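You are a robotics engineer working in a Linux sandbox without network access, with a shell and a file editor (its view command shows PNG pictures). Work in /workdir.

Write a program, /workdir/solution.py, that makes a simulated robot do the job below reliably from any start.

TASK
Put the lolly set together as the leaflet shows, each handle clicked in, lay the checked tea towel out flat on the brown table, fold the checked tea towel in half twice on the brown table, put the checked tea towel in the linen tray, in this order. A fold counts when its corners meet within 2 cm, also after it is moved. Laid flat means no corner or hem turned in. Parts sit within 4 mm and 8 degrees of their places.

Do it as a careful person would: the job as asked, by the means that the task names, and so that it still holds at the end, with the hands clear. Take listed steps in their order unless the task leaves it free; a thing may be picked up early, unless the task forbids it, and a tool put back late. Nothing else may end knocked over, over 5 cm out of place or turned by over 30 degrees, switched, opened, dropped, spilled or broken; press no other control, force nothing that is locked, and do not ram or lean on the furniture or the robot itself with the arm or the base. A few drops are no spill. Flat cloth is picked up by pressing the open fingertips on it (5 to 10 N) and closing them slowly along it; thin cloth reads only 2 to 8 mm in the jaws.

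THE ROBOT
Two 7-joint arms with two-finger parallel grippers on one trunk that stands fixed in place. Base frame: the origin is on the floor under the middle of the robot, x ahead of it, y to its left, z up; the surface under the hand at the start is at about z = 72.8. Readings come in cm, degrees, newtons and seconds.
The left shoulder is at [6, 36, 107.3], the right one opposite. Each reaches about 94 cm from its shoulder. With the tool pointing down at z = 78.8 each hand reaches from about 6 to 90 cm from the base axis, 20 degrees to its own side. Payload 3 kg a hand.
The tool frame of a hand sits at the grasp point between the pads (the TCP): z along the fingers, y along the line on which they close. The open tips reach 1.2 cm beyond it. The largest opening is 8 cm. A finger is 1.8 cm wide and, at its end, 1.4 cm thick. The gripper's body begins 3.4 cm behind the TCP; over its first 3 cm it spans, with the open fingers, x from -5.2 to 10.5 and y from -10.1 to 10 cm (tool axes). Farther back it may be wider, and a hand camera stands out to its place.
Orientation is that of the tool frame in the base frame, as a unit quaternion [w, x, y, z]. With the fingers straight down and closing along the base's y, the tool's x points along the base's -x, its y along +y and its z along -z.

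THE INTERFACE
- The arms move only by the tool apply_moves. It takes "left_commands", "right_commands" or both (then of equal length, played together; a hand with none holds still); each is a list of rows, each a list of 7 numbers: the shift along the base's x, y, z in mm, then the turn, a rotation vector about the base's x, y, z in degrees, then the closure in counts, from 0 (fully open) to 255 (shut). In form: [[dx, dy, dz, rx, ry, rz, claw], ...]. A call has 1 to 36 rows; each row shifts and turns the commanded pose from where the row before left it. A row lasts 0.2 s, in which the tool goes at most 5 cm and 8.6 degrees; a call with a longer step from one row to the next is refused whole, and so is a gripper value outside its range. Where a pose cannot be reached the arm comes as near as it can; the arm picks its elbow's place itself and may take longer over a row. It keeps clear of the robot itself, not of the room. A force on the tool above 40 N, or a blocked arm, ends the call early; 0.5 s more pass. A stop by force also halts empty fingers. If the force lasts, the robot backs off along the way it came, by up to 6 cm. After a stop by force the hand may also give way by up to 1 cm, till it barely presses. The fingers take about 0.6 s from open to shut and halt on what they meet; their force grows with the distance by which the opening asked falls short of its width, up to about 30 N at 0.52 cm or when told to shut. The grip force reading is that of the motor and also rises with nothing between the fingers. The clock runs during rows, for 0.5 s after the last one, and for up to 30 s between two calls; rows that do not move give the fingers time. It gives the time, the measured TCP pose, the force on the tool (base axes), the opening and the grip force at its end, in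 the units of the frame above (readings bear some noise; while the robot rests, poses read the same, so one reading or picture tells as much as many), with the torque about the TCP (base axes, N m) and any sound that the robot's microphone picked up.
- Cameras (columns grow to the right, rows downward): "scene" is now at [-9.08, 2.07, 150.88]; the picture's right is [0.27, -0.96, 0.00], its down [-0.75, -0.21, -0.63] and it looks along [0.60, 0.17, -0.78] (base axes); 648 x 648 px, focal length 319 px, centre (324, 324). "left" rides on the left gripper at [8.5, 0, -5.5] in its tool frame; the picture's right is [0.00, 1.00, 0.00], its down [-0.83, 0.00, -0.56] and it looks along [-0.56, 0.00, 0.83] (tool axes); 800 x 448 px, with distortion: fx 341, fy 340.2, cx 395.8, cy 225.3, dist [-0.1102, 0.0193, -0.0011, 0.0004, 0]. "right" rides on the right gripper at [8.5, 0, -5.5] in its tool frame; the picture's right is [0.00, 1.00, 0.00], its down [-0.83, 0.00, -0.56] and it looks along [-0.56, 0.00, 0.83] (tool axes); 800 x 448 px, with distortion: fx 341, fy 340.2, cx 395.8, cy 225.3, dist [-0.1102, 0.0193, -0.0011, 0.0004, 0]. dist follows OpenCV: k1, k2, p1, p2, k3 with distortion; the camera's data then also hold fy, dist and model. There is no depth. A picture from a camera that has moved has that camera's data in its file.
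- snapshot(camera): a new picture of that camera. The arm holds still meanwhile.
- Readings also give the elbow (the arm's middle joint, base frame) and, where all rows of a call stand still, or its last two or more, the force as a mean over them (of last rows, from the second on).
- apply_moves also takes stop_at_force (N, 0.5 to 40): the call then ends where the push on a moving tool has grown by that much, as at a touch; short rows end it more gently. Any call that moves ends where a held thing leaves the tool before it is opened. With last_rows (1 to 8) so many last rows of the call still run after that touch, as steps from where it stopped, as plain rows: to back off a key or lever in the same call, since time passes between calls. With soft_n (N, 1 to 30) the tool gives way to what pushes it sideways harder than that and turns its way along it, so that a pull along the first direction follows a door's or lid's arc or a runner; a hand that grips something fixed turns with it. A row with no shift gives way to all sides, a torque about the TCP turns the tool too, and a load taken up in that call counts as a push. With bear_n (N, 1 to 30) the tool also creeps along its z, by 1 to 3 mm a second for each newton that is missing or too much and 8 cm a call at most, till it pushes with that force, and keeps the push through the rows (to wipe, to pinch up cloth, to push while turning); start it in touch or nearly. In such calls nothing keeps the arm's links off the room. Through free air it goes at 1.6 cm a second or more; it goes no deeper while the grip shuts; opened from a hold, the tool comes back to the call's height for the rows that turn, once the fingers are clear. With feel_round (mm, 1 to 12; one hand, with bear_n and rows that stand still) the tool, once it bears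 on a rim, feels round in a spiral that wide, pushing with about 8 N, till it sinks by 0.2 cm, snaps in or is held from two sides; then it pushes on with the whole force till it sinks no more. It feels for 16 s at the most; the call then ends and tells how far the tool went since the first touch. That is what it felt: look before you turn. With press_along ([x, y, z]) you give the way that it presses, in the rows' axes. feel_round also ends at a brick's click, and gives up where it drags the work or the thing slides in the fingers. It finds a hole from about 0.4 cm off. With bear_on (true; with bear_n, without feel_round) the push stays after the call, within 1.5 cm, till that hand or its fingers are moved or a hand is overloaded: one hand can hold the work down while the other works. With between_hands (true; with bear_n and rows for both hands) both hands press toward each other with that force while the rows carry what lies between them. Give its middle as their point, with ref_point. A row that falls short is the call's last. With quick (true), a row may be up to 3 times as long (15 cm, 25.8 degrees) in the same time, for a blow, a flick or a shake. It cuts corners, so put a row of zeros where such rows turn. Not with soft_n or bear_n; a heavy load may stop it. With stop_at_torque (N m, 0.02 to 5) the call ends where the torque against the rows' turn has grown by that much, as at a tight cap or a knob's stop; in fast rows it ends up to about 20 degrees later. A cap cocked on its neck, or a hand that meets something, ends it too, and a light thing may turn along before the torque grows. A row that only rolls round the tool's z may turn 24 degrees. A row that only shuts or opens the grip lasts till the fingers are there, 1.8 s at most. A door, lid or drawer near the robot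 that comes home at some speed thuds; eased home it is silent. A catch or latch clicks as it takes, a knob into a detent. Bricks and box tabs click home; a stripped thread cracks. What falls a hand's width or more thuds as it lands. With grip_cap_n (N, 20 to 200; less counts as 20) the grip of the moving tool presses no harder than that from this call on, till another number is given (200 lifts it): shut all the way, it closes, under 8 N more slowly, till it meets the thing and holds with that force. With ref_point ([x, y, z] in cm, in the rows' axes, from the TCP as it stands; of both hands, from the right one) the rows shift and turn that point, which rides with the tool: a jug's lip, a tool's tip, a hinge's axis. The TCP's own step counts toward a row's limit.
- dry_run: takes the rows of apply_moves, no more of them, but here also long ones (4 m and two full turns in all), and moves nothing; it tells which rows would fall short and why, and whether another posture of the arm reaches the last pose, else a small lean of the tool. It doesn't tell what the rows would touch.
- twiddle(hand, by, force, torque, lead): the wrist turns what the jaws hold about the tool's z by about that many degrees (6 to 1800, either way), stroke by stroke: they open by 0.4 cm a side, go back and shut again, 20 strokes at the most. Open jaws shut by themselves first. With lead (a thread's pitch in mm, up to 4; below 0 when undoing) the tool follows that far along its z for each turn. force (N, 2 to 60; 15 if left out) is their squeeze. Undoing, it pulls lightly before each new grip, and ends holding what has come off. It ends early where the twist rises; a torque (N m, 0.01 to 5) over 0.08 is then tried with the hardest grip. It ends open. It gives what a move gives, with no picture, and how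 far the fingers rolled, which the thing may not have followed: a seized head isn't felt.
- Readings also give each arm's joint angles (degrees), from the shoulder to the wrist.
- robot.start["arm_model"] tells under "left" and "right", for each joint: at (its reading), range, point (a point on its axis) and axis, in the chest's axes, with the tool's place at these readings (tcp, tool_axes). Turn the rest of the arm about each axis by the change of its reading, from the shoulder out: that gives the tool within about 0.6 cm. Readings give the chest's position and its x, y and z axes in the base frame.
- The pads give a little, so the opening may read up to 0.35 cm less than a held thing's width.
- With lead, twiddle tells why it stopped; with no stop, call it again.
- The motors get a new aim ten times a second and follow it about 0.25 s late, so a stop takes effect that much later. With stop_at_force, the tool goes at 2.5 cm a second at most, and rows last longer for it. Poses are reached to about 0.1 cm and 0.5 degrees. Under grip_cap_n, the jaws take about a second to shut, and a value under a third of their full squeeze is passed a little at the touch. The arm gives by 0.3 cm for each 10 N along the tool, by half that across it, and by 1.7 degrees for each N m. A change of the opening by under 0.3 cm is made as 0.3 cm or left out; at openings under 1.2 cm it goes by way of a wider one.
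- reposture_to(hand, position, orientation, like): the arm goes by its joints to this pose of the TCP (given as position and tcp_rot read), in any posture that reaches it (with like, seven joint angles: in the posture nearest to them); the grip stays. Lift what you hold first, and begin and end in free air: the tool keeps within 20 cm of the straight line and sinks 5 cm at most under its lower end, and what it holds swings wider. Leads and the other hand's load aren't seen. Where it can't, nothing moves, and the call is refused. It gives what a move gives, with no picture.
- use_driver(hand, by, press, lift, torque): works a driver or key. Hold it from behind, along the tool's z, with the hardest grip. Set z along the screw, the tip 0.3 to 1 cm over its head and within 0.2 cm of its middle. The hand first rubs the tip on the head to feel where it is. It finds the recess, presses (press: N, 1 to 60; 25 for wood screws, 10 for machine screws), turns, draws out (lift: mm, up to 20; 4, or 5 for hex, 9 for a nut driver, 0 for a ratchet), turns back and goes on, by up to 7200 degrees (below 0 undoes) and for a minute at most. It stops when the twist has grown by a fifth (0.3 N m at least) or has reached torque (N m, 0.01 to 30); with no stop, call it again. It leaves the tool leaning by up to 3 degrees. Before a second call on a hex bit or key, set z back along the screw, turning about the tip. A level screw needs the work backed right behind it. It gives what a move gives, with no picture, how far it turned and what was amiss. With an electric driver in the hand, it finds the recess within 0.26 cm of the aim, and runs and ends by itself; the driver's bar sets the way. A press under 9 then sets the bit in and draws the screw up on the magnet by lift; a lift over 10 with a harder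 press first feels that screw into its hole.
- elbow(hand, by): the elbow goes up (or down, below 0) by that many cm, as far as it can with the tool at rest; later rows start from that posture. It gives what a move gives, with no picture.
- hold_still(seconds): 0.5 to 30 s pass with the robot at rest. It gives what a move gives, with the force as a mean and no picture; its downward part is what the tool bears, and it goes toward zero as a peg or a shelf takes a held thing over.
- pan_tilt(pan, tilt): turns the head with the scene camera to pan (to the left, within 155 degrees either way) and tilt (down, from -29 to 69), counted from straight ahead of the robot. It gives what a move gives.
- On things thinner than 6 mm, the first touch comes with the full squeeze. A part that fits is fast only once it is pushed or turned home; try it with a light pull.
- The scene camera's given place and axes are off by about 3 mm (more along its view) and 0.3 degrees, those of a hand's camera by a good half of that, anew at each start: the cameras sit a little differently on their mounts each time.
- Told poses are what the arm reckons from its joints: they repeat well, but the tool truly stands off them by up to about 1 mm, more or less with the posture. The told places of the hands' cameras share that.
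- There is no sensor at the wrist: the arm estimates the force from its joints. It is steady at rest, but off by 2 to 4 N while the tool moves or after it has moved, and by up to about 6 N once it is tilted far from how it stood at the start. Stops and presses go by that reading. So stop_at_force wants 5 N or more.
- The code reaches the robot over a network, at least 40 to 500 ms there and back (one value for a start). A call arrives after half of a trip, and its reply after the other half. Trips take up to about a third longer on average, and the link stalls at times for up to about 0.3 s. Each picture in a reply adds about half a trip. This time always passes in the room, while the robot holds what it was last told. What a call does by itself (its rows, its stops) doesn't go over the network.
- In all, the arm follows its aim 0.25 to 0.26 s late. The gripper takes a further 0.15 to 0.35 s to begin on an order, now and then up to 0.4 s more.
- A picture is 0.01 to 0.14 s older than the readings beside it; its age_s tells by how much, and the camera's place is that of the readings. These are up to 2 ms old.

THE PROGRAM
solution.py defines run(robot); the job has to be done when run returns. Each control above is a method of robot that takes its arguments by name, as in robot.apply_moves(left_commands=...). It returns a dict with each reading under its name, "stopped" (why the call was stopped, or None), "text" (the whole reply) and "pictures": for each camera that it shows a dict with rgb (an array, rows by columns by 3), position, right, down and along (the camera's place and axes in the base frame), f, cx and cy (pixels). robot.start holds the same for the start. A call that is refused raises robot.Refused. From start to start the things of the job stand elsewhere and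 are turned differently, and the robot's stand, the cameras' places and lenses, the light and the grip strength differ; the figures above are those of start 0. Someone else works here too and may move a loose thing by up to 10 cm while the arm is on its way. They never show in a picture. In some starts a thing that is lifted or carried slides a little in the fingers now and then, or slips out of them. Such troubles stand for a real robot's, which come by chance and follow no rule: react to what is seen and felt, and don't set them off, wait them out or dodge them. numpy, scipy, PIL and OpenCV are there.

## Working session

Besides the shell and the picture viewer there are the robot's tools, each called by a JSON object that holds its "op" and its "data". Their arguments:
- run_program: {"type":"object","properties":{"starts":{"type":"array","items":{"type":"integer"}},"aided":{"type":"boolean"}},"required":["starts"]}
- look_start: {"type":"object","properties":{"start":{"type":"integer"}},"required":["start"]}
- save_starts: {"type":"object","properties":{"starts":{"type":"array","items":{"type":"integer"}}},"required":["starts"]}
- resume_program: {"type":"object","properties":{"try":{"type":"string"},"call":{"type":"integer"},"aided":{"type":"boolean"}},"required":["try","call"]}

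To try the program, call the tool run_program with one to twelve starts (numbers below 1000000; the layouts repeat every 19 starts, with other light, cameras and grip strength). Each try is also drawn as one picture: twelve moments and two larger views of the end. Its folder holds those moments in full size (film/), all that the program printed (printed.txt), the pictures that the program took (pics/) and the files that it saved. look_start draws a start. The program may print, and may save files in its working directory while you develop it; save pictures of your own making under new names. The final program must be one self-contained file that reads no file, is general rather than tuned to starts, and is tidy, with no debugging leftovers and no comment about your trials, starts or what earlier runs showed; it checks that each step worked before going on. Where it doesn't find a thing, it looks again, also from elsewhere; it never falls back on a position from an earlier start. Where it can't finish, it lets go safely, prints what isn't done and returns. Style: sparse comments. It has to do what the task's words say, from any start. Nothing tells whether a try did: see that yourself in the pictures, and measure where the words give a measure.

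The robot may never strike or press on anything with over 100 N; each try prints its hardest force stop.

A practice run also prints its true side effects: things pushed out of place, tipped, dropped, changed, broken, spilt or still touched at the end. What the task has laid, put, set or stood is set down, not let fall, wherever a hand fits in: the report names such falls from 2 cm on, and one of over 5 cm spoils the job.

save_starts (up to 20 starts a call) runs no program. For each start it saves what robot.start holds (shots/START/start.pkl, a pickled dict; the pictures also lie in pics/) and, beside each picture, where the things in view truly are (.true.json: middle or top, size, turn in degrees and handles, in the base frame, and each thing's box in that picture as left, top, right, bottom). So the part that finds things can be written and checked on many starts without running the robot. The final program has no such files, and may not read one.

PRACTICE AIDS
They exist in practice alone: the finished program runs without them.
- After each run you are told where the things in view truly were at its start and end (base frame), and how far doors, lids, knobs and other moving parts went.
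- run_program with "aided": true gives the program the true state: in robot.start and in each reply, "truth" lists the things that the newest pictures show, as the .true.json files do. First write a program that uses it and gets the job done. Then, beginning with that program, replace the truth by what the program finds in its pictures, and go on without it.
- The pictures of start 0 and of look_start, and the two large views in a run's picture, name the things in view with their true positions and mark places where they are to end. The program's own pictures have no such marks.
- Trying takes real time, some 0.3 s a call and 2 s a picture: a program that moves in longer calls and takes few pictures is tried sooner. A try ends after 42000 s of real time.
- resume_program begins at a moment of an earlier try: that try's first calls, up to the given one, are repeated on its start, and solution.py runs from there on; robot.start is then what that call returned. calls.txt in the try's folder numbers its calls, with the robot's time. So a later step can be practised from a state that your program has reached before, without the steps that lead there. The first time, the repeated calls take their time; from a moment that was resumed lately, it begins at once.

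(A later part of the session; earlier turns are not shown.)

```bash
cd /workdir && cp -r src old/src_115 && wc -l src/*.py && cat src/00_core.py src/01_dev.py src/05_rig.py
```

```text
   280 src/00_core.py
    44 src/01_dev.py
   153 src/05_rig.py
   182 src/10_vision.py
    83 src/12_models.py
    90 src/14_fit.py
   208 src/16_world.py
   300 src/18_room.py
    86 src/20_grasps.py
   455 src/22_lolly.py
   115 src/30_cloth.py
   399 src/32_towel.py
    77 src/33_flat.py
   107 src/34_fold.py
   192 src/35_rim.py
    45 src/36_stow.py
    59 src/90_run.py
     7 src/95_dev.py
  2882 total
"""Assembles the lolly set, then spreads the tea towel, folds it twice and lays it in the tray.

Lengths are in cm and angles in degrees; poses are 4x4 matrices in the base frame.
"""
import contextlib
import functools
import itertools
import re

import cv2
import numpy as np
from scipy import ndimage, optimize
from scipy.spatial import ConvexHull, cKDTree
from scipy.spatial.transform import Rotation

HANDS = ("left", "right")
OTHER = {"left": "right", "right": "left"}
SIDE = {"left": 1.0, "right": -1.0}
X, Y, Z = np.eye(3)
OPEN = 8.0
TIP = 1.2
ARM_RADIUS = 7.0


class Failure(Exception):
    """A step did not work."""


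# ---------------------------------------------------------------- geometry

def unit(v):
    v = np.asarray(v, float)
    return v / np.maximum(np.linalg.norm(v, axis=-1, keepdims=True), 1e-12)


def norm(v):
    return np.linalg.norm(v, axis=-1)


def heading(degrees):
    return np.array([np.cos(np.radians(degrees)), np.sin(np.radians(degrees)), 0.0])


def bearing(v):
    return float(np.degrees(np.arctan2(v[1], v[0])))


def wrap(degrees, period=360.0):
    return (degrees + period / 2) % period - period / 2


def angle_between(a, b):
    return float(np.degrees(np.arccos(np.clip(unit(a) @ unit(b), -1, 1))))


def at_height(p, z):
    return np.array([p[0], p[1], z], float)


def rot(axis, degrees):
    return cv2.Rodrigues(unit(axis) * np.radians(degrees))[0]


def rotvec(R):
    return Rotation.from_matrix(R).as_rotvec(degrees=True)


def frame(p=(0, 0, 0), R=None):
    T = np.eye(4)
    T[:3, 3] = p
    if R is not None:
        T[:3, :3] = R
    return T


def inverse(T):
    return frame(-T[:3, :3].T @ T[:3, 3], T[:3, :3].T)


def apply(T, points):
    return np.asarray(points, float) @ T[:3, :3].T + T[:3, 3]


def shifted(T, by):
    return frame(T[:3, 3] + by, T[:3, :3])


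def backed(T, by):
    return shifted(T, -by * T[:3, 2])


def twist(v):
    """Small motion from three shifts and a rotation vector."""
    return frame(v[:3], cv2.Rodrigues(np.radians(np.asarray(v[3:6], float)))[0])


def aim(p, along, x_side):
    """Frame at p whose z points along `along`, with its x toward `x_side`."""
    z = unit(along)
    y = unit(np.cross(z, x_side))
    return frame(p, np.column_stack([np.cross(y, z), y, z]))


def down(p, yaw=0.0, lean=0.0):
    """Tool pointing down with its camera at the back of `yaw`; `lean` swings the tips forward."""
    ahead = heading(yaw)
    c, s = np.cos(np.radians(lean)), np.sin(np.radians(lean))
    return aim(p, s * ahead - c * Z, -c * ahead - s * Z)


def gap(A, B):
    return float(norm(A[:3, 3] - B[:3, 3])), float(norm(rotvec(A[:3, :3] @ B[:3, :3].T)))


def blend(A, B, share):
    turn = rotvec(B[:3, :3] @ A[:3, :3].T) * share
    return frame(A[:3, 3] + share * (B[:3, 3] - A[:3, 3]), cv2.Rodrigues(np.radians(turn))[0] @ A[:3, :3])


# ---------------------------------------------------------------- pictures

class Picture:
    def __init__(self, data, camera):
        self.rgb = np.ascontiguousarray(data["rgb"])
        self.camera, self.tool, self.opening, self.table = camera, None, OPEN, None
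        self.told = aim(data["position"], data["along"], data["right"])
        self.pose = self.told
        self.focal = np.array([data["f"], data.get("fy", data["f"])], float)
        self.centre = np.array([data["cx"], data["cy"]], float) - 0.5
        self.dist = np.array(data.get("dist", np.zeros(5)), float)
        self.height, self.width = self.rgb.shape[:2]
        self.cache = {}

    @property
    def eye(self):
        return self.pose[:3, 3]

    def _distort(self, n):
        k1, k2, p1, p2, _ = self.dist
        x, y = n[..., 0], n[..., 1]
        r2 = np.minimum(x * x + y * y, 4.0)
        gain = 1 + k1 * r2 + k2 * r2 * r2
        return np.stack([x * gain + 2 * p1 * x * y + p2 * (r2 + 2 * x * x),
                         y * gain + p1 * (r2 + 2 * y * y) + 2 * p2 * x * y], -1)

    def depth(self, points):
        return (np.asarray(points, float) - self.eye) @ self.pose[:3, 2]

    def project(self, points):
        local = (np.asarray(points, float) - self.eye) @ self.pose[:3, :3]
        flat = np.clip(local[..., :2] / np.maximum(local[..., 2:], 1e-3), -12, 12)
        return self._distort(flat) * self.focal + self.centre

    def rays(self, pixels):
        seen = (np.asarray(pixels, float) - self.centre) / self.focal
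        n = seen.copy()
        for _ in range(12 if self.dist.any() else 0):
            n += seen - self._distort(n)
        return unit(np.concatenate([n, np.ones_like(n[..., :1])], -1) @ self.pose[:3, :3].T)

    def on_plane(self, pixels, point, normal=Z):
        rays = self.rays(pixels)
        return self.eye + rays * (((point - self.eye) @ normal) / (rays @ normal))[..., None]

    def on_level(self, pixels, z):
        return self.on_plane(pixels, z * Z)

    def inside(self, pixels, margin=0):
        u, v = pixels[..., 0], pixels[..., 1]
        return (u >= margin) & (v >= margin) & (u <= self.width - 1 - margin) & (v <= self.height - 1 - margin)


def sample(image, pixels, mode=cv2.INTER_LINEAR):
    pixels = np.asarray(pixels, np.float32)
    grid = pixels if pixels.ndim == 3 else pixels.reshape(1, -1, 2)
    return cv2.remap(image, grid, None, mode).reshape(pixels.shape[:-1] + image.shape[2:])


def triangulate(eyes, rays):
    """The point nearest to all rays, and its greatest distance from one."""
    across = [np.eye(3) - np.outer(r, r) for r in rays]
    point = np.linalg.lstsq(sum(across), sum(a @ e for a, e in zip(across, eyes)), rcond=None)[0]
    return point, max(norm(a @ (point - e)) for a, e in zip(across, eyes))


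# ---------------------------------------------------------------- arms

class Arm:
    """Kinematics of one arm, for choosing poses and postures that it reaches with ease."""

    def __init__(self, start, hand):
        model = start["arm_model"][hand]
        chest = frame(start["chest position"], np.array(start["chest axes"]).T)
        self.zero = np.array(model["at"], float)
        self.low, self.high = np.array(model["range"], float).T
        self.points = apply(chest, model["point"])
        self.axes = unit(np.array(model["axis"]) @ chest[:3, :3].T)
        self.tool = read_pose(start, hand)
        self.shoulder = self.points[0]
        self.rest = self.zero * [0, 0, 0, 1, 0, 1, 0]
        self.skews = np.array([np.cross(np.eye(3), a) for a in self.axes])

    def forward(self, joints):
        turns = np.radians(np.atleast_2d(joints) - self.zero)
        R, p = np.tile(np.eye(3), (len(turns), 1, 1)), np.zeros((len(turns), 3))
        points, axes = [], []
        for turn, point, axis, K in zip(turns.T[..., None, None], self.points, self.axes, self.skews):
            points.append(R @ point + p)
            axes.append(R @ axis)
            R = R @ (np.eye(3) + np.sin(turn) * K + (1 - np.cos(turn)) * (K @ K))
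            p = points[-1] - R @ point
        return R @ self.tool[:3, 3] + p, R @ self.tool[:3, :3], np.stack(points, 1), np.stack(axes, 1)

    def tool_at(self, joints):
        p, R, _, _ = self.forward(joints)
        return frame(p[0], R[0])

    def balls(self, joints):
        """Centres of balls of ARM_RADIUS that cover the arm down to the wrist."""
        _, tool, points, axes = self.forward(joints)
        shoulder, elbow, wrist, flange = (points[:, k] for k in (1, 3, 5, 6))
        lines = ((shoulder, elbow, 4), (elbow, wrist, 6), (wrist - 3 * axes[:, 5], wrist + 3 * axes[:, 5], 2),
                 (flange - 12 * tool[..., 2], flange - 8 * tool[..., 2], 2))
        return np.concatenate([np.linspace(a, b, n, axis=1) for a, b, n in lines], 1)

    def housings(self, joints):
        """Centres of further balls, for what sticks out sideways at the shoulder and the elbow."""
        _, _, (points,), (axes,) = self.forward(joints)
        return [points[k] + side * reach * axes[k] for k, reach in ((1, 7.5), (3, 5.5)) for side in (1, -1)]

    def span(self, points):
        return norm((points - self.shoulder)[..., :2])

    def roll_room(self, joints):
        return min(joints[6] - self.low[6], self.high[6] - joints[6])

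    def path(self, first, last, start, goal, shares):
        """Poses from `start` to `goal` while the joints turn evenly from `first` to `last`."""
        poses = [frame(p, R) for p, R in zip(*self.forward(first + shares[:, None] * (last - first))[:2])]
        errors = inverse(poses[0]) @ start, inverse(poses[-1]) @ goal
        return [pose @ blend(*errors, share) for pose, share in zip(poses, shares)]

    def solve(self, poses, seed=None, rounds=40):
        """Joint angles for each pose and their distance from the limits (below 0: out of reach)."""
        poses = np.asarray(poses).reshape(-1, 4, 4)
        if seed is None:
            q = np.tile(self.rest, (len(poses), 1))
            out = poses[:, :3, 3] - self.shoulder
            q[:, 0] = np.degrees(np.arctan2(out[:, 1], out[:, 0])) * np.sign(self.axes[0, 2])
            _, R, _, axes = self.forward(q)
            quat = Rotation.from_matrix(poses[:, :3, :3] @ R.transpose(0, 2, 1)).as_quat()
            roll = 2 * np.degrees(np.arctan2((quat[:, :3] * axes[:, 6]).sum(1), quat[:, 3]))
            middle = (self.low[6] + self.high[6]) / 2
            q[:, 6] = middle + wrap(roll - middle)
        else:
            q = np.broadcast_to(seed, (len(poses), 7)).astype(float)
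        for k in range(rounds + 1):
            p, R, points, axes = self.forward(q)
            turn = Rotation.from_matrix(poses[:, :3, :3] @ R.transpose(0, 2, 1)).as_rotvec()
            error = np.hstack([(poses[:, :3, 3] - p) / 40, turn])
            if k == rounds:
                break
            J = np.concatenate([np.cross(axes, p[:, None] - points) / 40, axes], 2).transpose(0, 2, 1)
            ease = (self.rest - q) * [0, 0, 0.3, 0, 0.03, 0, 0]
            ease += 0.5 * (np.maximum(self.low + 25 - q, 0) - np.maximum(q - self.high + 25, 0))
            ease = np.radians(ease)[..., None] * (k < rounds - 6)
            step = ease + J.transpose(0, 2, 1) @ np.linalg.solve(
                J @ J.transpose(0, 2, 1) + 0.002 * np.eye(6), error[..., None] - J @ ease)
            step = np.degrees(step[..., 0])
            q = np.clip(q + step / np.maximum(np.abs(step).max(1, keepdims=True) / 20, 1), self.low, self.high)
        slack = np.minimum(q - self.low, self.high - q)
        slack[:, 3] = np.minimum(slack[:, 3], q[:, 3] - 30)
        return q, np.where(norm(error) < 0.004, slack.min(1), -1.0 - 100 * norm(error))


def read_pose(reply, hand):
    w, x, y, z = reply[hand + "_tcp_rot"]
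    return frame(reply[hand + "_position"], Rotation.from_quat([x, y, z, w]).as_matrix())


import time, pickle  #D
np.set_printoptions(precision=2, suppress=True, linewidth=220)  #D
T0, CALLS, LOGFILE = time.time(), [0, 0.0], [None]  #D
def log(*a):  #D
    print(f"[{CALLS[0]} {CALLS[1]:.1f}s {time.time() - T0:.0f}r]", *(np.round(x, 2) if isinstance(x, float) or isinstance(x, tuple) and all(isinstance(y, float) for y in x) else x for x in a), file=LOGFILE[0], flush=True)  #D
PICS, LIMIT, PAR = [0], [6000], dict(again=True)  #D
def note(kind, **k):  #D
    pickle.dump(dict(k, kind=kind, pic=PICS[0], call=CALLS[0]), open("notes.pkl", "ab"))  #D
def extra(rig):  #D
    return " | ".join(l for l in rig.state["text"].split("\n") if not l.startswith(("left_", "right_", "chest", "head", "clock")) and "joints allow" not in l)  #D
class Spy:  #D
    def __init__(self, robot):  #D
        self.robot, self.start, self.Refused, self.truth = robot, robot.start, robot.Refused, []  #D
        LOGFILE[0] = open("log.txt", "w")  #D
    def __getattr__(self, name):  #D
        def call(**k):  #D
            CALLS[0] += 1  #D
            if time.time() - T0 > LIMIT[0]: raise TimeoutError  #D
            r = getattr(self.robot, name)(**k)  #D
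            CALLS[1] = r.get("clock", CALLS[1]) or CALLS[1]  #D
            if name == "snapshot":  #D
                PICS[0] += 1  #D
                self.truth = r.get("truth") or []  #D
            return r  #D
        return call  #D
def dump(room, name, **more):  #D
    t = lambda x: None if x is None else (x.shape.name, x.pose)  #D
    pickle.dump(dict({k: t(getattr(room, k)) for k in ("table", "tray", "leaflet", "stand", "block")}, loose=[t(x) for x in room.loose], seated={k: t(x) for k, x in room.seated.items()}, heap=room.heap, errors=room.rig.mount_errors, mounts=room.rig.mounts, start={k: v for k, v in room.rig.robot.start.items() if k not in ('pictures', 'text', 'truth')}, **more), open(name, "wb"))  #D
def tell(rig, text, camera=None):  #D
    camera and rig.look(camera)  #D
    t = [t for t in rig.robot.truth if t["name"] == "checked tea towel"]  #D
    log(text, *(("| true", " ".join("%.1f,%.1f,%.1f" % tuple(c) for c in t[0]["own_corners"]), t[0]["lies_open"]) if t else ()))  #D
    return np.array(t[0]["own_corners"]) if t else None  #D
def true(S, tag, cam="scene"):  #D
    cam and S.rig.look(cam); t = [t for t in S.rig.robot.truth if t["name"] == "checked tea towel"]  #D
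    c = np.array(t[0]["own_corners"]) if t else np.zeros((0, 3))  #D
    log(tag, " ".join("%.1f,%.1f,%.1f" % tuple(p) for p in apply(inverse(S.site), c)), t and t[0]["lies_open"], "tcp", *(np.round(apply(inverse(S.site), backed(S.rig.pose(h), -TIP)[:3, 3]), 1) for h in HANDS if h in S.held))  #D
    return np.array([at_height(p, S.room.z) for p in c])  #D
def errs(S, tag, cam="scene"):  #D
    cam and S.rig.look(cam); t = [t for t in S.rig.robot.truth if t["name"] == "checked tea towel"]  #D
    if not t: return log(tag, "unseen", [S.rig.opening(h) for h in HANDS])  #D
    c = apply(inverse(S.site), np.array(t[0]["own_corners"]))  #D
    near = ["%d%d:%.1f(%.1f,%.1f,%.1f)" % (i, j, norm(c[i] - c[j]), *(c[j] - c[i])) for i, j in itertools.combinations(range(4), 2) if norm(c[i] - c[j]) < 9]  #D
    log(tag, " ".join("%.1f,%.1f,%.1f" % tuple(p) for p in c), *(near if len(near) < 3 else ["max %.1f" % norm(c[:, None] - c).max()]), [S.rig.opening(h) for h in HANDS])  #D
class Rig:
    """The robot, driven by absolute poses."""

    def __init__(self, robot):
        self.robot = robot
        self.state, self.table, self.clicked = robot.start, None, False
        self.arms = {h: Arm(robot.start, h) for h in HANDS}
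        self.asked = {h: OPEN for h in HANDS}
        self.mounts = {h: inverse(self.pose(h)) @ self.shoot(h).told for h in HANDS}
        self.mount_errors = {h: np.eye(4) for h in HANDS}

    def pose(self, hand):
        return read_pose(self.state, hand)

    def place(self, hand):
        return np.array(self.state[hand + "_position"], float)

    def opening(self, hand):
        return float(self.state[hand + "_gripper_width"])

    def force(self, hand):
        return np.array(self.state[hand + "_wrist_force"], float)

    def joints(self, hand):
        return np.array(self.state[hand + "_joint angles"], float)

    def shoot(self, camera):
        return Picture(self.robot.snapshot(camera=camera)["pictures"][camera], camera)

    def look(self, camera):
        picture = self.shoot(camera)
        picture.table = self.table
        if camera in HANDS:
            picture.tool, picture.opening = picture.told @ inverse(self.mounts[camera]), self.opening(camera)
            picture.pose = picture.told @ self.mount_errors[camera]
        return picture

    def row(self, hand, shift=(0, 0, 0), turn=(0, 0, 0)):
        claw = float(np.clip(255 * (1 - self.asked[hand] / OPEN), 0, 255))
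        return [*(10.0 * float(s) for s in shift), *map(float, turn), claw]

    def send(self, rows, **options):
        self.state = self.robot.apply_moves(**{h + "_commands": r for h, r in rows.items()}, **options)
        self.clicked |= bool(re.search("^heard.*(snap|click)", self.state["text"], re.MULTILINE))
        return self.state["stopped"]

    def play(self, tracks, widths=None, **options):
        """Runs through one pose a row for each hand, and one opening if given; returns why it stopped early, or None."""
        count = len(next(iter(tracks.values())))
        for first in range(0, count, 36):
            rows = {}
            for hand, track in tracks.items():
                now, rows[hand] = self.pose(hand), []
                for k, goal in enumerate(track[first:first + 36], first):
                    shift, turn = goal[:3, 3] - now[:3, 3], rotvec(goal[:3, :3] @ now[:3, :3].T)
                    share = 1 / max(1, norm(shift) / 4.95, norm(turn) / 8.55)
                    self.asked[hand] = widths[k] if widths else self.asked[hand]
                    rows[hand].append(self.row(hand, shift * share, turn * share))
                    now = blend(now, goal, share)
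            stopped = self.send(rows, **options)
            if stopped:
                return stopped
        return None

    def move_both(self, goals, speed=4.0, turn=8.0, settle=1, smooth=1, **options):
        """Straight moves through each hand's list of poses, in step with each other, averaged over `smooth` rows."""
        ways = {h: [self.pose(h)] + (g if isinstance(g, list) else [g]) for h, g in goals.items()}
        tracks = {h: [] for h in ways}
        for leg in range(len(next(iter(ways.values()))) - 1):
            spans = np.array([gap(way[leg], way[leg + 1]) for way in ways.values()])
            count = max(1, int(np.ceil((spans / [speed, turn]).max())))
            for hand, way in ways.items():
                tracks[hand] += [blend(way[leg], way[leg + 1], (k + 1) / count) for k in range(count)]
        for hand, way in ways.items():
            track = np.array(way[:1] * (smooth - 1) + tracks[hand] + way[-1:] * (settle + smooth - 1))
            tracks[hand] = [frame(track[k - smooth:k, :3, 3].mean(0), track[k - 1, :3, :3]) for k in range(smooth, len(track) + 1)]
        return self.play(tracks, **options)

    def move(self, hand, goal, **options):
        return self.move_both({hand: goal}, **options)

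    def probe(self, hand, goal, speed, force):
        """Moves toward the goal until something stops the hand twice at one place; tells whether it did."""
        for _ in range(6):
            before = self.place(hand)
            if not self.move(hand, goal, speed=speed, stop_at_force=force):
                return False
            if norm(self.place(hand) - before) < 0.15:
                break
            speed = min(speed, 0.16)
        return True

    def swing(self, ways, speed):
        """Follows each hand's poses, slowly where it sinks near the table, and ends in the posture of its last joints."""
        steps = np.array([[(*gap(a, b), (a[2, 3] - b[2, 3]) * (b[2, 3] < TABLE_HEIGHT + 16)) for a, b in zip(poses, poses[1:])]
                          for poses, _ in ways.values()])
        rows = np.concatenate([[0], np.cumsum((steps / [speed, 8.2, 1.5]).max((0, 2)) + 1e-6)])
        marks = np.interp(np.linspace(0, rows[-1], int(rows[-1]) + 2)[1:-1], rows, np.arange(len(rows)))
        stopped = self.play({h: [blend(*poses[int(m):int(m) + 2], m % 1) for m in marks] + [poses[-1]] * 2
                             for h, (poses, _) in ways.items()})
        for hand, (poses, joints) in ways.items():
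            if not stopped and (norm(self.drift(hand, joints[-1])).max() > 9 or not self.is_at(hand, poses[-1])):
                self.take_posture(hand, poses[-1], joints[-1])
        return stopped

    def drift(self, hand, joints):
        return np.diff(self.arms[hand].balls([self.joints(hand), joints]), axis=0)[0]

    def take_posture(self, hand, pose, joints, thorough=True):
        """Near the table only the elbow is raised, which leaves the tool at rest."""
        rise = self.drift(hand, joints)[3, 2]
        if thorough and self.place(hand)[2] > TABLE_HEIGHT + 20:
            self.reposture(hand, pose, joints)
        elif rise > 1:
            self.state = self.robot.elbow(hand=hand, by=float(rise))

    def unwind(self, hands=HANDS):
        """Brings the arms back to the plain postures for their poses."""
        for hand in hands:
            (joints,), (slack,) = self.arms[hand].solve(self.pose(hand))
            before = self.joints(hand)  #D
            if slack > 0:
                self.take_posture(hand, self.pose(hand), joints, np.abs(joints - self.joints(hand)).max() > 60)
            np.abs(before - self.joints(hand)).max() > 3 and log("  unwind", hand, *(q[[2, 4, 5]].round() for q in (before, self.joints(hand), joints)))  #D

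    def is_at(self, hand, goal, within=0.5):
        shift, turn = gap(self.pose(hand), goal)
        return shift < within and turn < 6 * within

    def reposture(self, hand, goal, joints=None):
        joints = self.arms[hand].solve(goal)[0][0] if joints is None else joints
        x, y, z, w = Rotation.from_matrix(goal[:3, :3]).as_quat().tolist()
        try:
            self.state = self.robot.reposture_to(hand=hand, position=goal[:3, 3].tolist(),
                                                 orientation=[w, x, y, z], like=joints.tolist())
        except self.robot.Refused:
            if not self.is_at(hand, goal):
                raise Failure(f"the {hand} arm finds no way to its goal") from None

    def grip(self, hands, width, wait=1, **options):
        hands = [hands] if isinstance(hands, str) else list(hands)
        for hand in hands:
            self.asked[hand] = width
        self.send({h: [self.row(h)] * (1 + wait) for h in hands}, **options)
        return self.opening(hands[0])

    def rest(self, seconds=0.5):
        self.state = self.robot.hold_still(seconds=seconds)

    def turn_head(self, pan, tilt):
        self.state = self.robot.pan_tilt(pan=float(pan), tilt=float(tilt))
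```

```bash
cd /workdir && cat src/18_room.py src/30_cloth.py
```

```text
class Room:
    """What stands where, and moves of the arms that keep clear of it."""

    def __init__(self, rig):
        self.rig = rig
        self.table = self.rim = self.tray = self.leaflet = self.stand = self.block = None
        self.loose, self.seated, self.carried, self.pinched = [], {}, {}, {}
        self.heap, self.felt = np.zeros((0, 3)), False

    @property
    def z(self):
        return TABLE_HEIGHT if self.table is None else self.table.pose[2, 3]

    def things(self, but=None):
        fixed = [self.tray, self.leaflet, self.stand, self.block]
        return [t for t in fixed + self.loose + list(self.seated.values()) if t is not None and t is not but]

    def obstacles(self, but=None):
        return np.vstack([np.zeros((1, 3))] + [t.skin for t in self.things(but)])

    def hand_room(self, parts, points):
        return min(clearance(parts, points), *(p.lowest - self.z for p in parts))

    def arm_room(self, hand, joints, points):
        balls = self.rig.arms[hand].balls(joints)[0]
        high = points[points[:, 2] > balls[:, 2].min() - ARM_RADIUS - 4]
        return norm(balls[:, None] - high).min(initial=balls[:, 2].min() - self.z) - ARM_RADIUS

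    def room_between(self, joints):
        """Distance from each arm to the other arm and hand."""
        balls = {h: self.rig.arms[h].balls(joints[h])[0] for h in HANDS}
        room = norm(balls["left"][:, None] - balls["right"]).min() - 2 * ARM_RADIUS
        for hand in HANDS:
            body = Thing(GRIPPER, self.rig.arms[hand].tool_at(joints[hand]))
            room = min(room, body.distance(balls[OTHER[hand]]).min() - ARM_RADIUS)
        return room

    def solids(self, hand, tool):
        parts = hand_parts(tool, self.rig.asked[hand])
        if hand in self.carried:
            shape, hold = self.carried[hand]
            parts.append(Thing(shape, tool @ inverse(hold)))
        return parts

    def raised(self, pose, level):
        return shifted(pose, max(0.0, self.z + level - pose[2, 3]) * Z)

    def ways(self, hand, start, goal):
        """Ways from one pose with its joints to another, which rise over what stands between.

        The tool turns as evenly turning joints would turn it. With a part in the hand, the ways that
        keep it low and far from the table's rim come first.
        """
        arm, relief, shares = self.rig.arms[hand], self.relief(), np.linspace(0, 1, 41)
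        poses = np.array(arm.path(start[1], goal[1], start[0], goal[0], shares))
        solids = self.solids(hand, np.eye(4))
        cloud = np.unique(skin_of(solids).round(), axis=0) @ poses[:, :3, :3].transpose(0, 2, 1)
        tracks, (a, b), found = [poses[:, :3, 3]], poses[[0, -1], :3, 3], []
        if hand in self.carried:
            for bulge, (early, late) in itertools.product((0, 7, -7, 14, -14, 21, -21), ((0, 1), (0, 0.5), (0.5, 1))):
                s = ramp(shares, early, late)[:, None]
                tracks.append(a + s * (b - a) + bulge * np.sin(np.pi * s) * unit(np.cross(b - a, Z)))
        for track, spare in itertools.product(tracks, (0, 8, 18)):
            points = track[:, None] + cloud
            lift = (self.z + relief(points) - points[..., 2]).max(1) + spare + 1.5 * (hand not in self.carried) * np.sin(np.pi * shares)
            lift = ndimage.maximum_filter1d(np.maximum(lift, 0), 3)
            track = track + (lift - 50 * np.abs(shares[:, None] - shares)).max(1, keepdims=True) * Z
            load = track + poses[:, :3, :3] @ solids[-1].middle
            risk = load[:, 2] + (0.7 * np.maximum(18 - self.rim_distance(load), 0) if hand in self.carried else 0)
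            found.append((risk.max() + risk.mean() + 0.04 * norm(np.diff(load, axis=0)).sum() + 0.1 * spare, track))
        steps = np.clip(np.arange(-4, len(shares) + 4), 0, len(shares) - 1)
        for _, track in sorted(found, key=lambda way: way[0]):
            way = poses[steps]
            way[:, :3, 3] = np.vstack([np.linspace(a, track[0], 5)[:-1], track, np.linspace(track[-1], b, 5)[1:]])
            joints, slack = arm.solve(way, start[1] + shares[steps, None] * (goal[1] - start[1]), 12)
            if slack.min() >= 0:
                yield way, joints

    def mutual_room(self, now, ways):
        room = 3.0
        for k in range(1, len(next(iter(ways.values()))[0]), 2):
            tools, joints = ({h: ways[h][part][k] if h in ways else now[h][part] for h in HANDS} for part in (0, 1))
            room = min(room, self.room_between(joints))
            if gap(*tools.values())[0] < 40:
                room = clearance(self.solids("left", tools["left"]), skin_of(self.solids("right", tools["right"])), room)
        return room

    def route(self, now, goals):
        """The first ways to the goals on which the arms have room, and that room."""
        points, chosen, least = self.obstacles(), {}, np.inf
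        for hand in sorted(goals, key=lambda h: h not in self.carried):
            best = -np.inf, None
            for way in itertools.islice(self.ways(hand, now[hand], goals[hand]), 30):
                rooms = np.array([self.arm_room(hand, joints, points) for joints in way[1]])
                room = min(rooms[:7].min() + max(1.0, 1.5 - rooms[0]), rooms[7:-6].min(), rooms[-6:].min() + 1.0)
                if room > best[0] and len(chosen) + 1 == len(goals):
                    room = min(room, self.mutual_room(now, {**chosen, hand: way}))
                if room > best[0] + 0.2:
                    best = room, way
                if room > 1.2:
                    break
            if best[1] is None:
                return best
            least, chosen[hand] = min(least, best[0]), best[1]
        return least, chosen

    def travel(self, goals, seeds=None):
        """Takes the hands to their goals, one after the other if need be."""
        rig, best, stops = self.rig, (-np.inf, []), {}
        for hand, goal in goals.items():
            (joints,), (slack,) = rig.arms[hand].solve(goal, (seeds or {}).get(hand))
            if slack < 0:
                raise Failure(f"a goal is out of the {hand} arm's reach")
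            if not rig.is_at(hand, goal, 0.2):
                stops[hand] = goal, joints
        homes = {h: (self.home(h), rig.arms[h].solve(self.home(h))[0][0]) for h in stops if h not in self.carried}
        orders = [[stops] if stops else []]
        if len(stops) == 2:
            orders += [[{a: stops[a]}, {b: stops[b]}] for a, b in OTHER.items()]
            orders += [[{b: homes[b]}, {a: stops[a]}, {b: stops[b]}] for a, b in OTHER.items() if b in homes]
        elif homes:
            orders.append([homes, stops])
        for posture, order in itertools.product((rig.joints, lambda h: rig.arms[h].solve(rig.pose(h))[0][0]), orders):
            now, legs, room = {h: (rig.pose(h), posture(h)) for h in HANDS}, [], np.inf
            for leg in order:
                free, ways = self.route(now, leg)
                now, legs, room = {**now, **leg}, legs + [ways], min(room, free)
            if room > best[0] + 0.3:
                best = room, legs
            if room > 1.0:
                break
        log("travel", list(goals), round(best[0], 1), [list(w) for w in best[1]]) if best[0] < 1.2 or len(best[1]) > 1 else 0  #D
        if best[0] < 0.3:
            raise Failure("there is no clear way for the arms")
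        for ways in best[1]:
            [log("    high", h, *(round(f([self.solids(h, t)[-1].middle[2] - self.z for t in ways[h][0]]), 1) for f in (np.mean, np.max))) for h in ways if h in self.carried]  #D
            self.check(rig.swing(ways, 2.5 if set(ways) & set(self.carried) else 4.6), {h: way[0][-1] for h, way in ways.items()})

    def go(self, goals, **options):
        if not all(self.rig.is_at(h, goal, 0.05) for h, goal in goals.items()):
            stopped = self.rig.move_both(goals, **options)
            if not stopped and not all(self.rig.is_at(h, goal, 0.3) for h, goal in goals.items()):
                stopped = self.rig.move_both(goals)
            for hand, goal in goals.items():
                if not stopped and not self.rig.is_at(hand, goal) and min(goal[2, 3], self.rig.place(hand)[2]) > self.z + 25:
                    self.rig.reposture(hand, goal)
            self.check(stopped, goals)

    def check(self, stopped, goals):
        if stopped:
            raise Failure(f"a move was stopped: {stopped}")
        if not all(self.rig.is_at(h, goal, 0.6) for h, goal in goals.items()):
            log(self.rig.state["text"])  #D
            raise Failure("a hand did not get to its goal")

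    def home(self, hand):
        return down([42, 50 * SIDE[hand], self.z + 48], 0, 20)

    def park(self, hands=HANDS):
        rig = self.rig
        for _ in range(4):
            with contextlib.suppress(Failure):
                return self.travel({h: self.home(h) for h in hands})
            log("PARK escape")  #D
            for hand in hands:
                way = [shifted(rig.pose(hand), 4 * Z + out * unit(self.home(hand)[:3, 3] - rig.place(hand))) for out in (0, 7)]
                if not rig.move(hand, way, speed=1.5) and not rig.is_at(hand, way[-1], 3.0):
                    with contextlib.suppress(Failure):
                        rig.reposture(hand, shifted(way[-1], 10 * Z))
        raise Failure("the arms do not get clear")

    def vantage(self, hand, target, distance, yaw, lean=-12):
        """The reachable pose nearest to the wished one from which a hand's camera looks at the target."""
        poses, costs = [], []
        for turn, tilt, scale in itertools.product((0, 20, -20, 45, -45), (0, 12, -12, 24, -24, 40), (1, 0.8, 1.2)):
            tool = down((0, 0, 0), yaw + turn, lean + tilt)
            camera = tool @ self.rig.mounts[hand]
            poses.append(shifted(tool, target - scale * distance * camera[:3, 2] - camera[:3, 3]))
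            costs.append(abs(turn) + abs(tilt) + 60 * abs(scale - 1))
        joints, slack = self.rig.arms[hand].solve(poses)
        points = self.obstacles()
        for k in np.argsort(costs + 2 * np.maximum(22 - slack, 0)):
            if slack[k] > 3 and min(self.hand_room(hand_parts(poses[k], OPEN), points),
                                    self.arm_room(hand, joints[k], points),
                                    self.room_between({hand: joints[k], OTHER[hand]: self.rig.joints(OTHER[hand])})) > 2.5:
                return poses[k]
        return None

    def look_at(self, hand, target, distance, yaws, lean=-12):
        pictures = []
        for yaw in yaws:
            pose = self.vantage(hand, target, distance, yaw, lean)
            if pose is not None:
                self.travel({hand: pose})
                pictures.append(self.rig.look(hand))
        return pictures

    def hidden(self, picture):
        """Pixels in which the robot or a thing hides the table."""
        rig, things = self.rig, hiders(picture, self.things(self.tray))
        arms = np.zeros((picture.height, picture.width), np.uint8)
        for hand in set(HANDS) - {picture.camera}:
            things += hand_parts(rig.pose(hand), rig.opening(hand))
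            for ball in [*rig.arms[hand].balls(rig.joints(hand))[0], *rig.arms[hand].housings(rig.joints(hand))]:
                Thing(BALL, frame(ball)).draw(picture, arms)
        return shadow(picture, things, 3) | (arms > 0)

    def towel_site(self, but=()):
        """The best place for the open towel, its long side across."""
        sites = np.array([frame((x, y, 0), rot(Z, turn)) for turn, x, y in
                          itertools.product(range(-9, 10, 3), np.arange(19, 27, 0.5), range(-8, 22))])
        corners = np.array([apply(site, CORNERS) for site in sites])
        points = apply(inverse(self.table.pose), np.vstack([t.skin for t in self.things() if t not in but]))
        points = points[points[:, 2] < 2]
        free = np.array([(np.abs(apply(inverse(site), points)) - CORNERS[0])[:, :2].max(1).min() for site in sites])
        reach = np.max([self.rig.arms[h].span(apply(self.table.pose, corners[:, k])) for k, h in enumerate(HANDS)], 0)
        lacks = np.maximum([5 - free, 4.5 - corners[..., 0].min(1), (reach - 82) / 2], 0)
        k = np.argmin((lacks ** 2).sum(0) + 0.1 * reach)
        return self.table.pose @ sites[k]

    def rim_site(self, but=()):
        """The place on the table's rim, in front of the robot, behind which there is room for the towel folded once."""
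        front = apply(inverse(self.table.pose), 15 * X)[1]
        sites = [self.table.pose @ frame((-1.2, front + left, 0)) for left in range(16)]
        points = skin_of(t for t in self.things() if t not in but)
        lacks = [max(4.5 - Thing(LANE, site).distance(points).min(), 0) for site in sites]
        cramps = [max(29 - self.elbow_room(site), 0) for site in sites]
        return sites[np.argmin(np.square(lacks) + np.square(cramps) + np.arange(16))]

    def elbow_room(self, site):
        return min(self.rig.arms[h].span(apply(site, [-3, 10.5 * SIDE[h], 0])) for h in HANDS)

    def calibrate_cameras(self):
        pictures = {h: [] for h in HANDS}
        for width in (5.0, 1.5):
            self.rig.grip(HANDS, width)
            for hand in HANDS:
                pictures[hand].append(self.rig.look(hand))
        for hand in HANDS:
            error, share = calibrate_mount(pictures[hand])
            log("mount", error[:3, 3], share)  #D
            if share > 0.4:
                self.rig.mount_errors[hand] = error

    def find_furniture(self):
        for pan, tilt in ((0, 45), (15, 40), (-15, 50)):
            self.rig.turn_head(pan, tilt)
            picture = self.rig.look("scene")
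            self.table = self.rig.table = self.table or find_table(picture, self.z)
            if self.table:
                self.tray = self.tray or find_tray(picture, self.table)
                self.leaflet = self.leaflet or find_leaflet(picture, self.table)
                self.heap = find_heap(picture, self.table)
            if self.tray and self.leaflet:
                return
        if self.table is None:
            raise Failure("the table was not found")

    def feel_table(self, pictures):
        """Finds the table's height by a touch where the pictures show it bare."""
        plan, rig = Plan(self.table.pose, (0, 48), (-63, 10), 0.5), self.rig
        bare = np.max([plan.lay(p, colour_map(p, "brown")) for p in pictures], 0) > 0.5
        bare &= np.max([plan.lay(p, colour_map(p, c)) for p in pictures for c in ("orange", "green", "blue")], 0) < 0.5
        taken = plan.points[morph(~bare, cv2.MORPH_OPEN, 1)]
        spots, rim, free = self.free_spots((40, 68), (-60, 10))
        free = np.min([free, cKDTree(taken).query(spots)[0], 2 * rim], 0)
        tools = [down(spots[k] + TIP * Z, yaw) for k in np.argsort(-free)[:12] for yaw in (0, 30, -30, 60, -60, 90)]
        points, rig.asked["right"] = np.vstack([self.obstacles(), taken + 6 * Z]), 1.5
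        touch = max((tool for tool, slack in zip(tools, rig.arms["right"].solve([shifted(t, 16 * Z) for t in tools])[1])
                     if slack > 8), key=lambda tool: clearance(hand_parts(tool, 1.5), points), default=tools[0])
        self.travel({"right": shifted(touch, 16 * Z)})
        rig.move("right", shifted(touch, 2.5 * Z), speed=0.5, stop_at_force=8)
        if not rig.probe("right", shifted(touch, -2.5 * Z), 0.2, 6) or not rig.is_at("right", touch, 2.4):
            raise Failure("the table is not where it was seen")
        rise, self.felt = (rig.place("right")[2] - touch[2, 3]) * Z, True
        for thing in [self.table] + self.things():
            thing.pose = shifted(thing.pose, rise)
        self.go({"right": shifted(touch, 16 * Z)})

    def rim_distance(self, points):
        local = apply(inverse(self.table.pose), points)
        return np.min([local[:, 0], 70 - local[:, 0], 64 - np.abs(local[:, 1])], 0)

    def free_spots(self, xs, ys):
        """Places on the table and the distance of each from its rim and from the nearest thing."""
        spots = Plan(frame(self.z * Z), xs, ys, 2.0).points.reshape(-1, 3)
        taken = cKDTree(np.vstack([self.obstacles(), self.heap])[:, :2])
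        return spots, self.rim_distance(spots), taken.query(spots[:, :2])[0]

    def relief(self):
        """A function that tells how high over the table a hand has to keep at given points."""
        plan = Plan(frame(), (0, 140), (-130, 130), 1.0)
        heights = np.full(plan.points.shape[:2], 2.0, np.float32)
        points = np.vstack([self.obstacles() + 2 * Z, self.heap + 1.5 * Z])
        columns, rows = np.clip(plan.cells(points).round().astype(int), 0, (139, 259)).T
        np.maximum.at(heights, (rows, columns), points[:, 2] - self.z)
        heights = cv2.dilate(heights, disc(2))
        return lambda places: sample(heights, plan.cells(places), cv2.INTER_NEAREST)


# ---------------------------------------------------------------- seeing the towel

def sides_of(corners):
    return norm(np.roll(corners, -1, 0) - corners)


def inwards_of(corners):
    return unit(unit(np.roll(corners, 1, 0) - corners) + unit(np.roll(corners, -1, 0) - corners))


class Corner:
    def __init__(self, tip, inward, angle):
        self.tip, self.inward, self.angle = tip, inward, angle


class Outline:
    """The towel's rim as a picture shows it on the table, anticlockwise in even steps."""

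    STEP = 0.25

    def __init__(self, room, picture, height=0.2):
        self.plan = plan = Plan(room.table.pose, (-3, 66), (-62, 62), 0.2)
        points = plan.points + height * Z
        pixels = picture.project(points)
        seen = picture.inside(pixels, 2) & (picture.depth(points) > 0)
        seen &= sample(room.hidden(picture).astype(np.uint8), pixels, cv2.INTER_NEAREST) == 0
        stripes = sample(colour_map(picture, "check"), pixels)
        cloth = morph(seen & (np.maximum(sample(colour_map(picture, "cloth"), pixels), stripes) > 0.5), cv2.MORPH_OPEN, 1)
        self.mask = ndimage.binary_fill_holes(largest(cloth, stripes + 0.01))
        self.area = float(self.mask.sum() * plan.cell ** 2)
        if self.area < 2 or self.area > 60 and stripes[self.mask].mean() < 0.02:
            raise Failure("the towel is not to be seen")
        self.shade = np.log(sample(picture.rgb[..., 0], pixels) + 8.0, dtype=np.float32)
        self.hems = plan.points[self.mask & morph(morph(seen & ~cloth, cv2.MORPH_OPEN, 5), cv2.MORPH_DILATE, 1)]
        rim = cv2.findContours(self.mask.astype(np.uint8), cv2.RETR_EXTERNAL, cv2.CHAIN_APPROX_NONE)[0][0][::-1, 0]
        rim = ndimage.gaussian_filter1d(rim.astype(float), 1.0, axis=0, mode="wrap")
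        way = np.concatenate([[0], np.cumsum(norm(np.diff(rim, axis=0)))]) * plan.cell
        rim = np.column_stack([np.interp(np.arange(0, way[-1], self.STEP), way, c) for c in rim.T])
        self.points = plan.place(rim)
        self.sure = sample(ndimage.binary_erosion(seen, iterations=3).astype(np.uint8), rim, cv2.INTER_NEAREST) > 0

    def covers(self, points):
        return sample(self.mask.astype(np.uint8), self.plan.cells(points), cv2.INTER_NEAREST) > 0

    def corners(self, blunt=130):
        """The tips of the rim, with the way into the cloth and the angle between the edges."""
        reach = int(5 / self.STEP)
        ahead, behind = (unit(sum(np.roll(self.points, -side * k, 0) - self.points for k in range(2, reach, 2)))
                         for side in (1, -1))
        angles = np.degrees(np.arctan2(np.cross(ahead, behind)[:, 2], (ahead * behind).sum(1))) % 360
        tips = (angles == ndimage.minimum_filter1d(angles, reach, mode="wrap")) & (angles < blunt)
        tips &= ndimage.minimum_filter1d(self.sure, reach + 1, mode="wrap")
        return [Corner(self.points[k], rot(Z, angles[k] / 2) @ ahead[k], angles[k]) for k in np.flatnonzero(tips)]

    def weave(self, spot, radius):
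        """The direction of the stripes round a spot, as a bearing between -45 and 45."""
        near = (norm(self.plan.points - spot) < radius) & morph(self.mask, cv2.MORPH_ERODE, 3)
        offsets, turns = self.plan.points[near] - spot, np.arange(0, 180, 3)
        if len(offsets) < 100:
            raise Failure("the towel does not lie where it was drawn")
        shades = (self.shade[near] - self.shade[near].mean()) * np.cos(norm(offsets) / radius * np.pi / 2)
        phases = 2j * np.pi * offsets @ np.array([heading(turn) for turn in turns]).T
        strength = np.max([np.abs(shades @ np.exp(phases / period)) for period in (3.2, 3.6, 4.0, 4.4)], axis=0)
        return np.degrees(np.angle(strength ** 4 @ np.exp(4j * np.radians(turns)))) / 4

    def sheet(self):
        """Frame and size of the least rectangle round the towel."""
        middle, turn, length, width = rectangle(self.points)
        return frame(middle, rot(Z, wrap(turn - 90, 180))), length, width

    def corner_like(self, tip, inward, within):
        """The corner that best matches the expected one."""
        near = [c for c in self.corners(150) if norm(c.tip - tip) < within and angle_between(c.inward, inward) < 75]
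        if not near:
            raise Failure("a corner of the towel is not where it should be")
        return min(near, key=lambda c: (c.tip - tip) @ inward + 0.5 * norm(c.tip - tip) + max(c.angle - 95, 0) / 15)

    def square(self, tip, inward):
        """Where the hems of a corner meet when they are drawn straight on, whatever becomes of the tip itself."""
        local = (self.hems - tip) @ np.column_stack([inward, np.cross(Z, inward), Z])
        local = local[(np.abs(norm(local) - 8.5) < 4) & (local[:, 0] > 0)]
        sides, fits = [local[side * local[:, 1] > 1] for side in (1, -1)], []
        if min(map(len, sides)) < 8:
            return tip
        for turn in range(-24, 25, 2):
            normals = np.array([heading(turn - 45), heading(turn + 45)])
            offsets = [np.median(side @ normal) for side, normal in zip(sides, normals)]
            misfit = sum(np.minimum(np.abs(s @ n - o), 0.5).mean() for s, n, o in zip(sides, normals, offsets))
            fits.append((misfit, (np.array(offsets) - 0.1) @ normals))
        misfit, meeting = min(fits, key=lambda f: f[0])
        return tip + rot(Z, bearing(inward)) @ meeting * (norm(meeting) < 3.5)

    def reach(self, tip, inward):
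        """How far the cloth sticks out beyond a point near one of its corners."""
        return float(np.max((tip - self.hems[norm(self.hems - tip) < 4]) @ inward, initial=-4))

    def bluntness(self, tip, inward):
        """How much is cut off the right angle that the cloth makes near a tip."""
        local = (self.points[norm(self.points - tip) < 6] - tip) @ np.column_stack([inward, np.cross(Z, inward)])
        if len(local) == 0:
            return np.inf
        return max(np.ptp(local[local[:, 0] < local[:, 0].min() + depth, 1]) / 2 - depth for depth in (0.5, 1.0, 1.5))

    def bound(self, tip, *ways):
        """The corner of the right angle, its sides running the given ways, that just takes in the cloth near a tip."""
        return tip - sum(self.reach(tip, way) * way for way in ways)

    def span(self, corner, depth):
        """Middle and width of the cloth across a corner, as far in as fingers at that depth reach."""
        across, steps = np.cross(Z, corner.inward), np.arange(-4, 4.01, 0.2)
        lines = corner.tip + np.linspace(0, depth + 0.9, 8)[:, None, None] * corner.inward + steps[:, None] * across
        covered = np.append(steps[self.covers(lines).any(0)], 0.0)
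        return corner.tip + depth * corner.inward + across * (covered.min() + covered.max()) / 2, np.ptp(covered)
```

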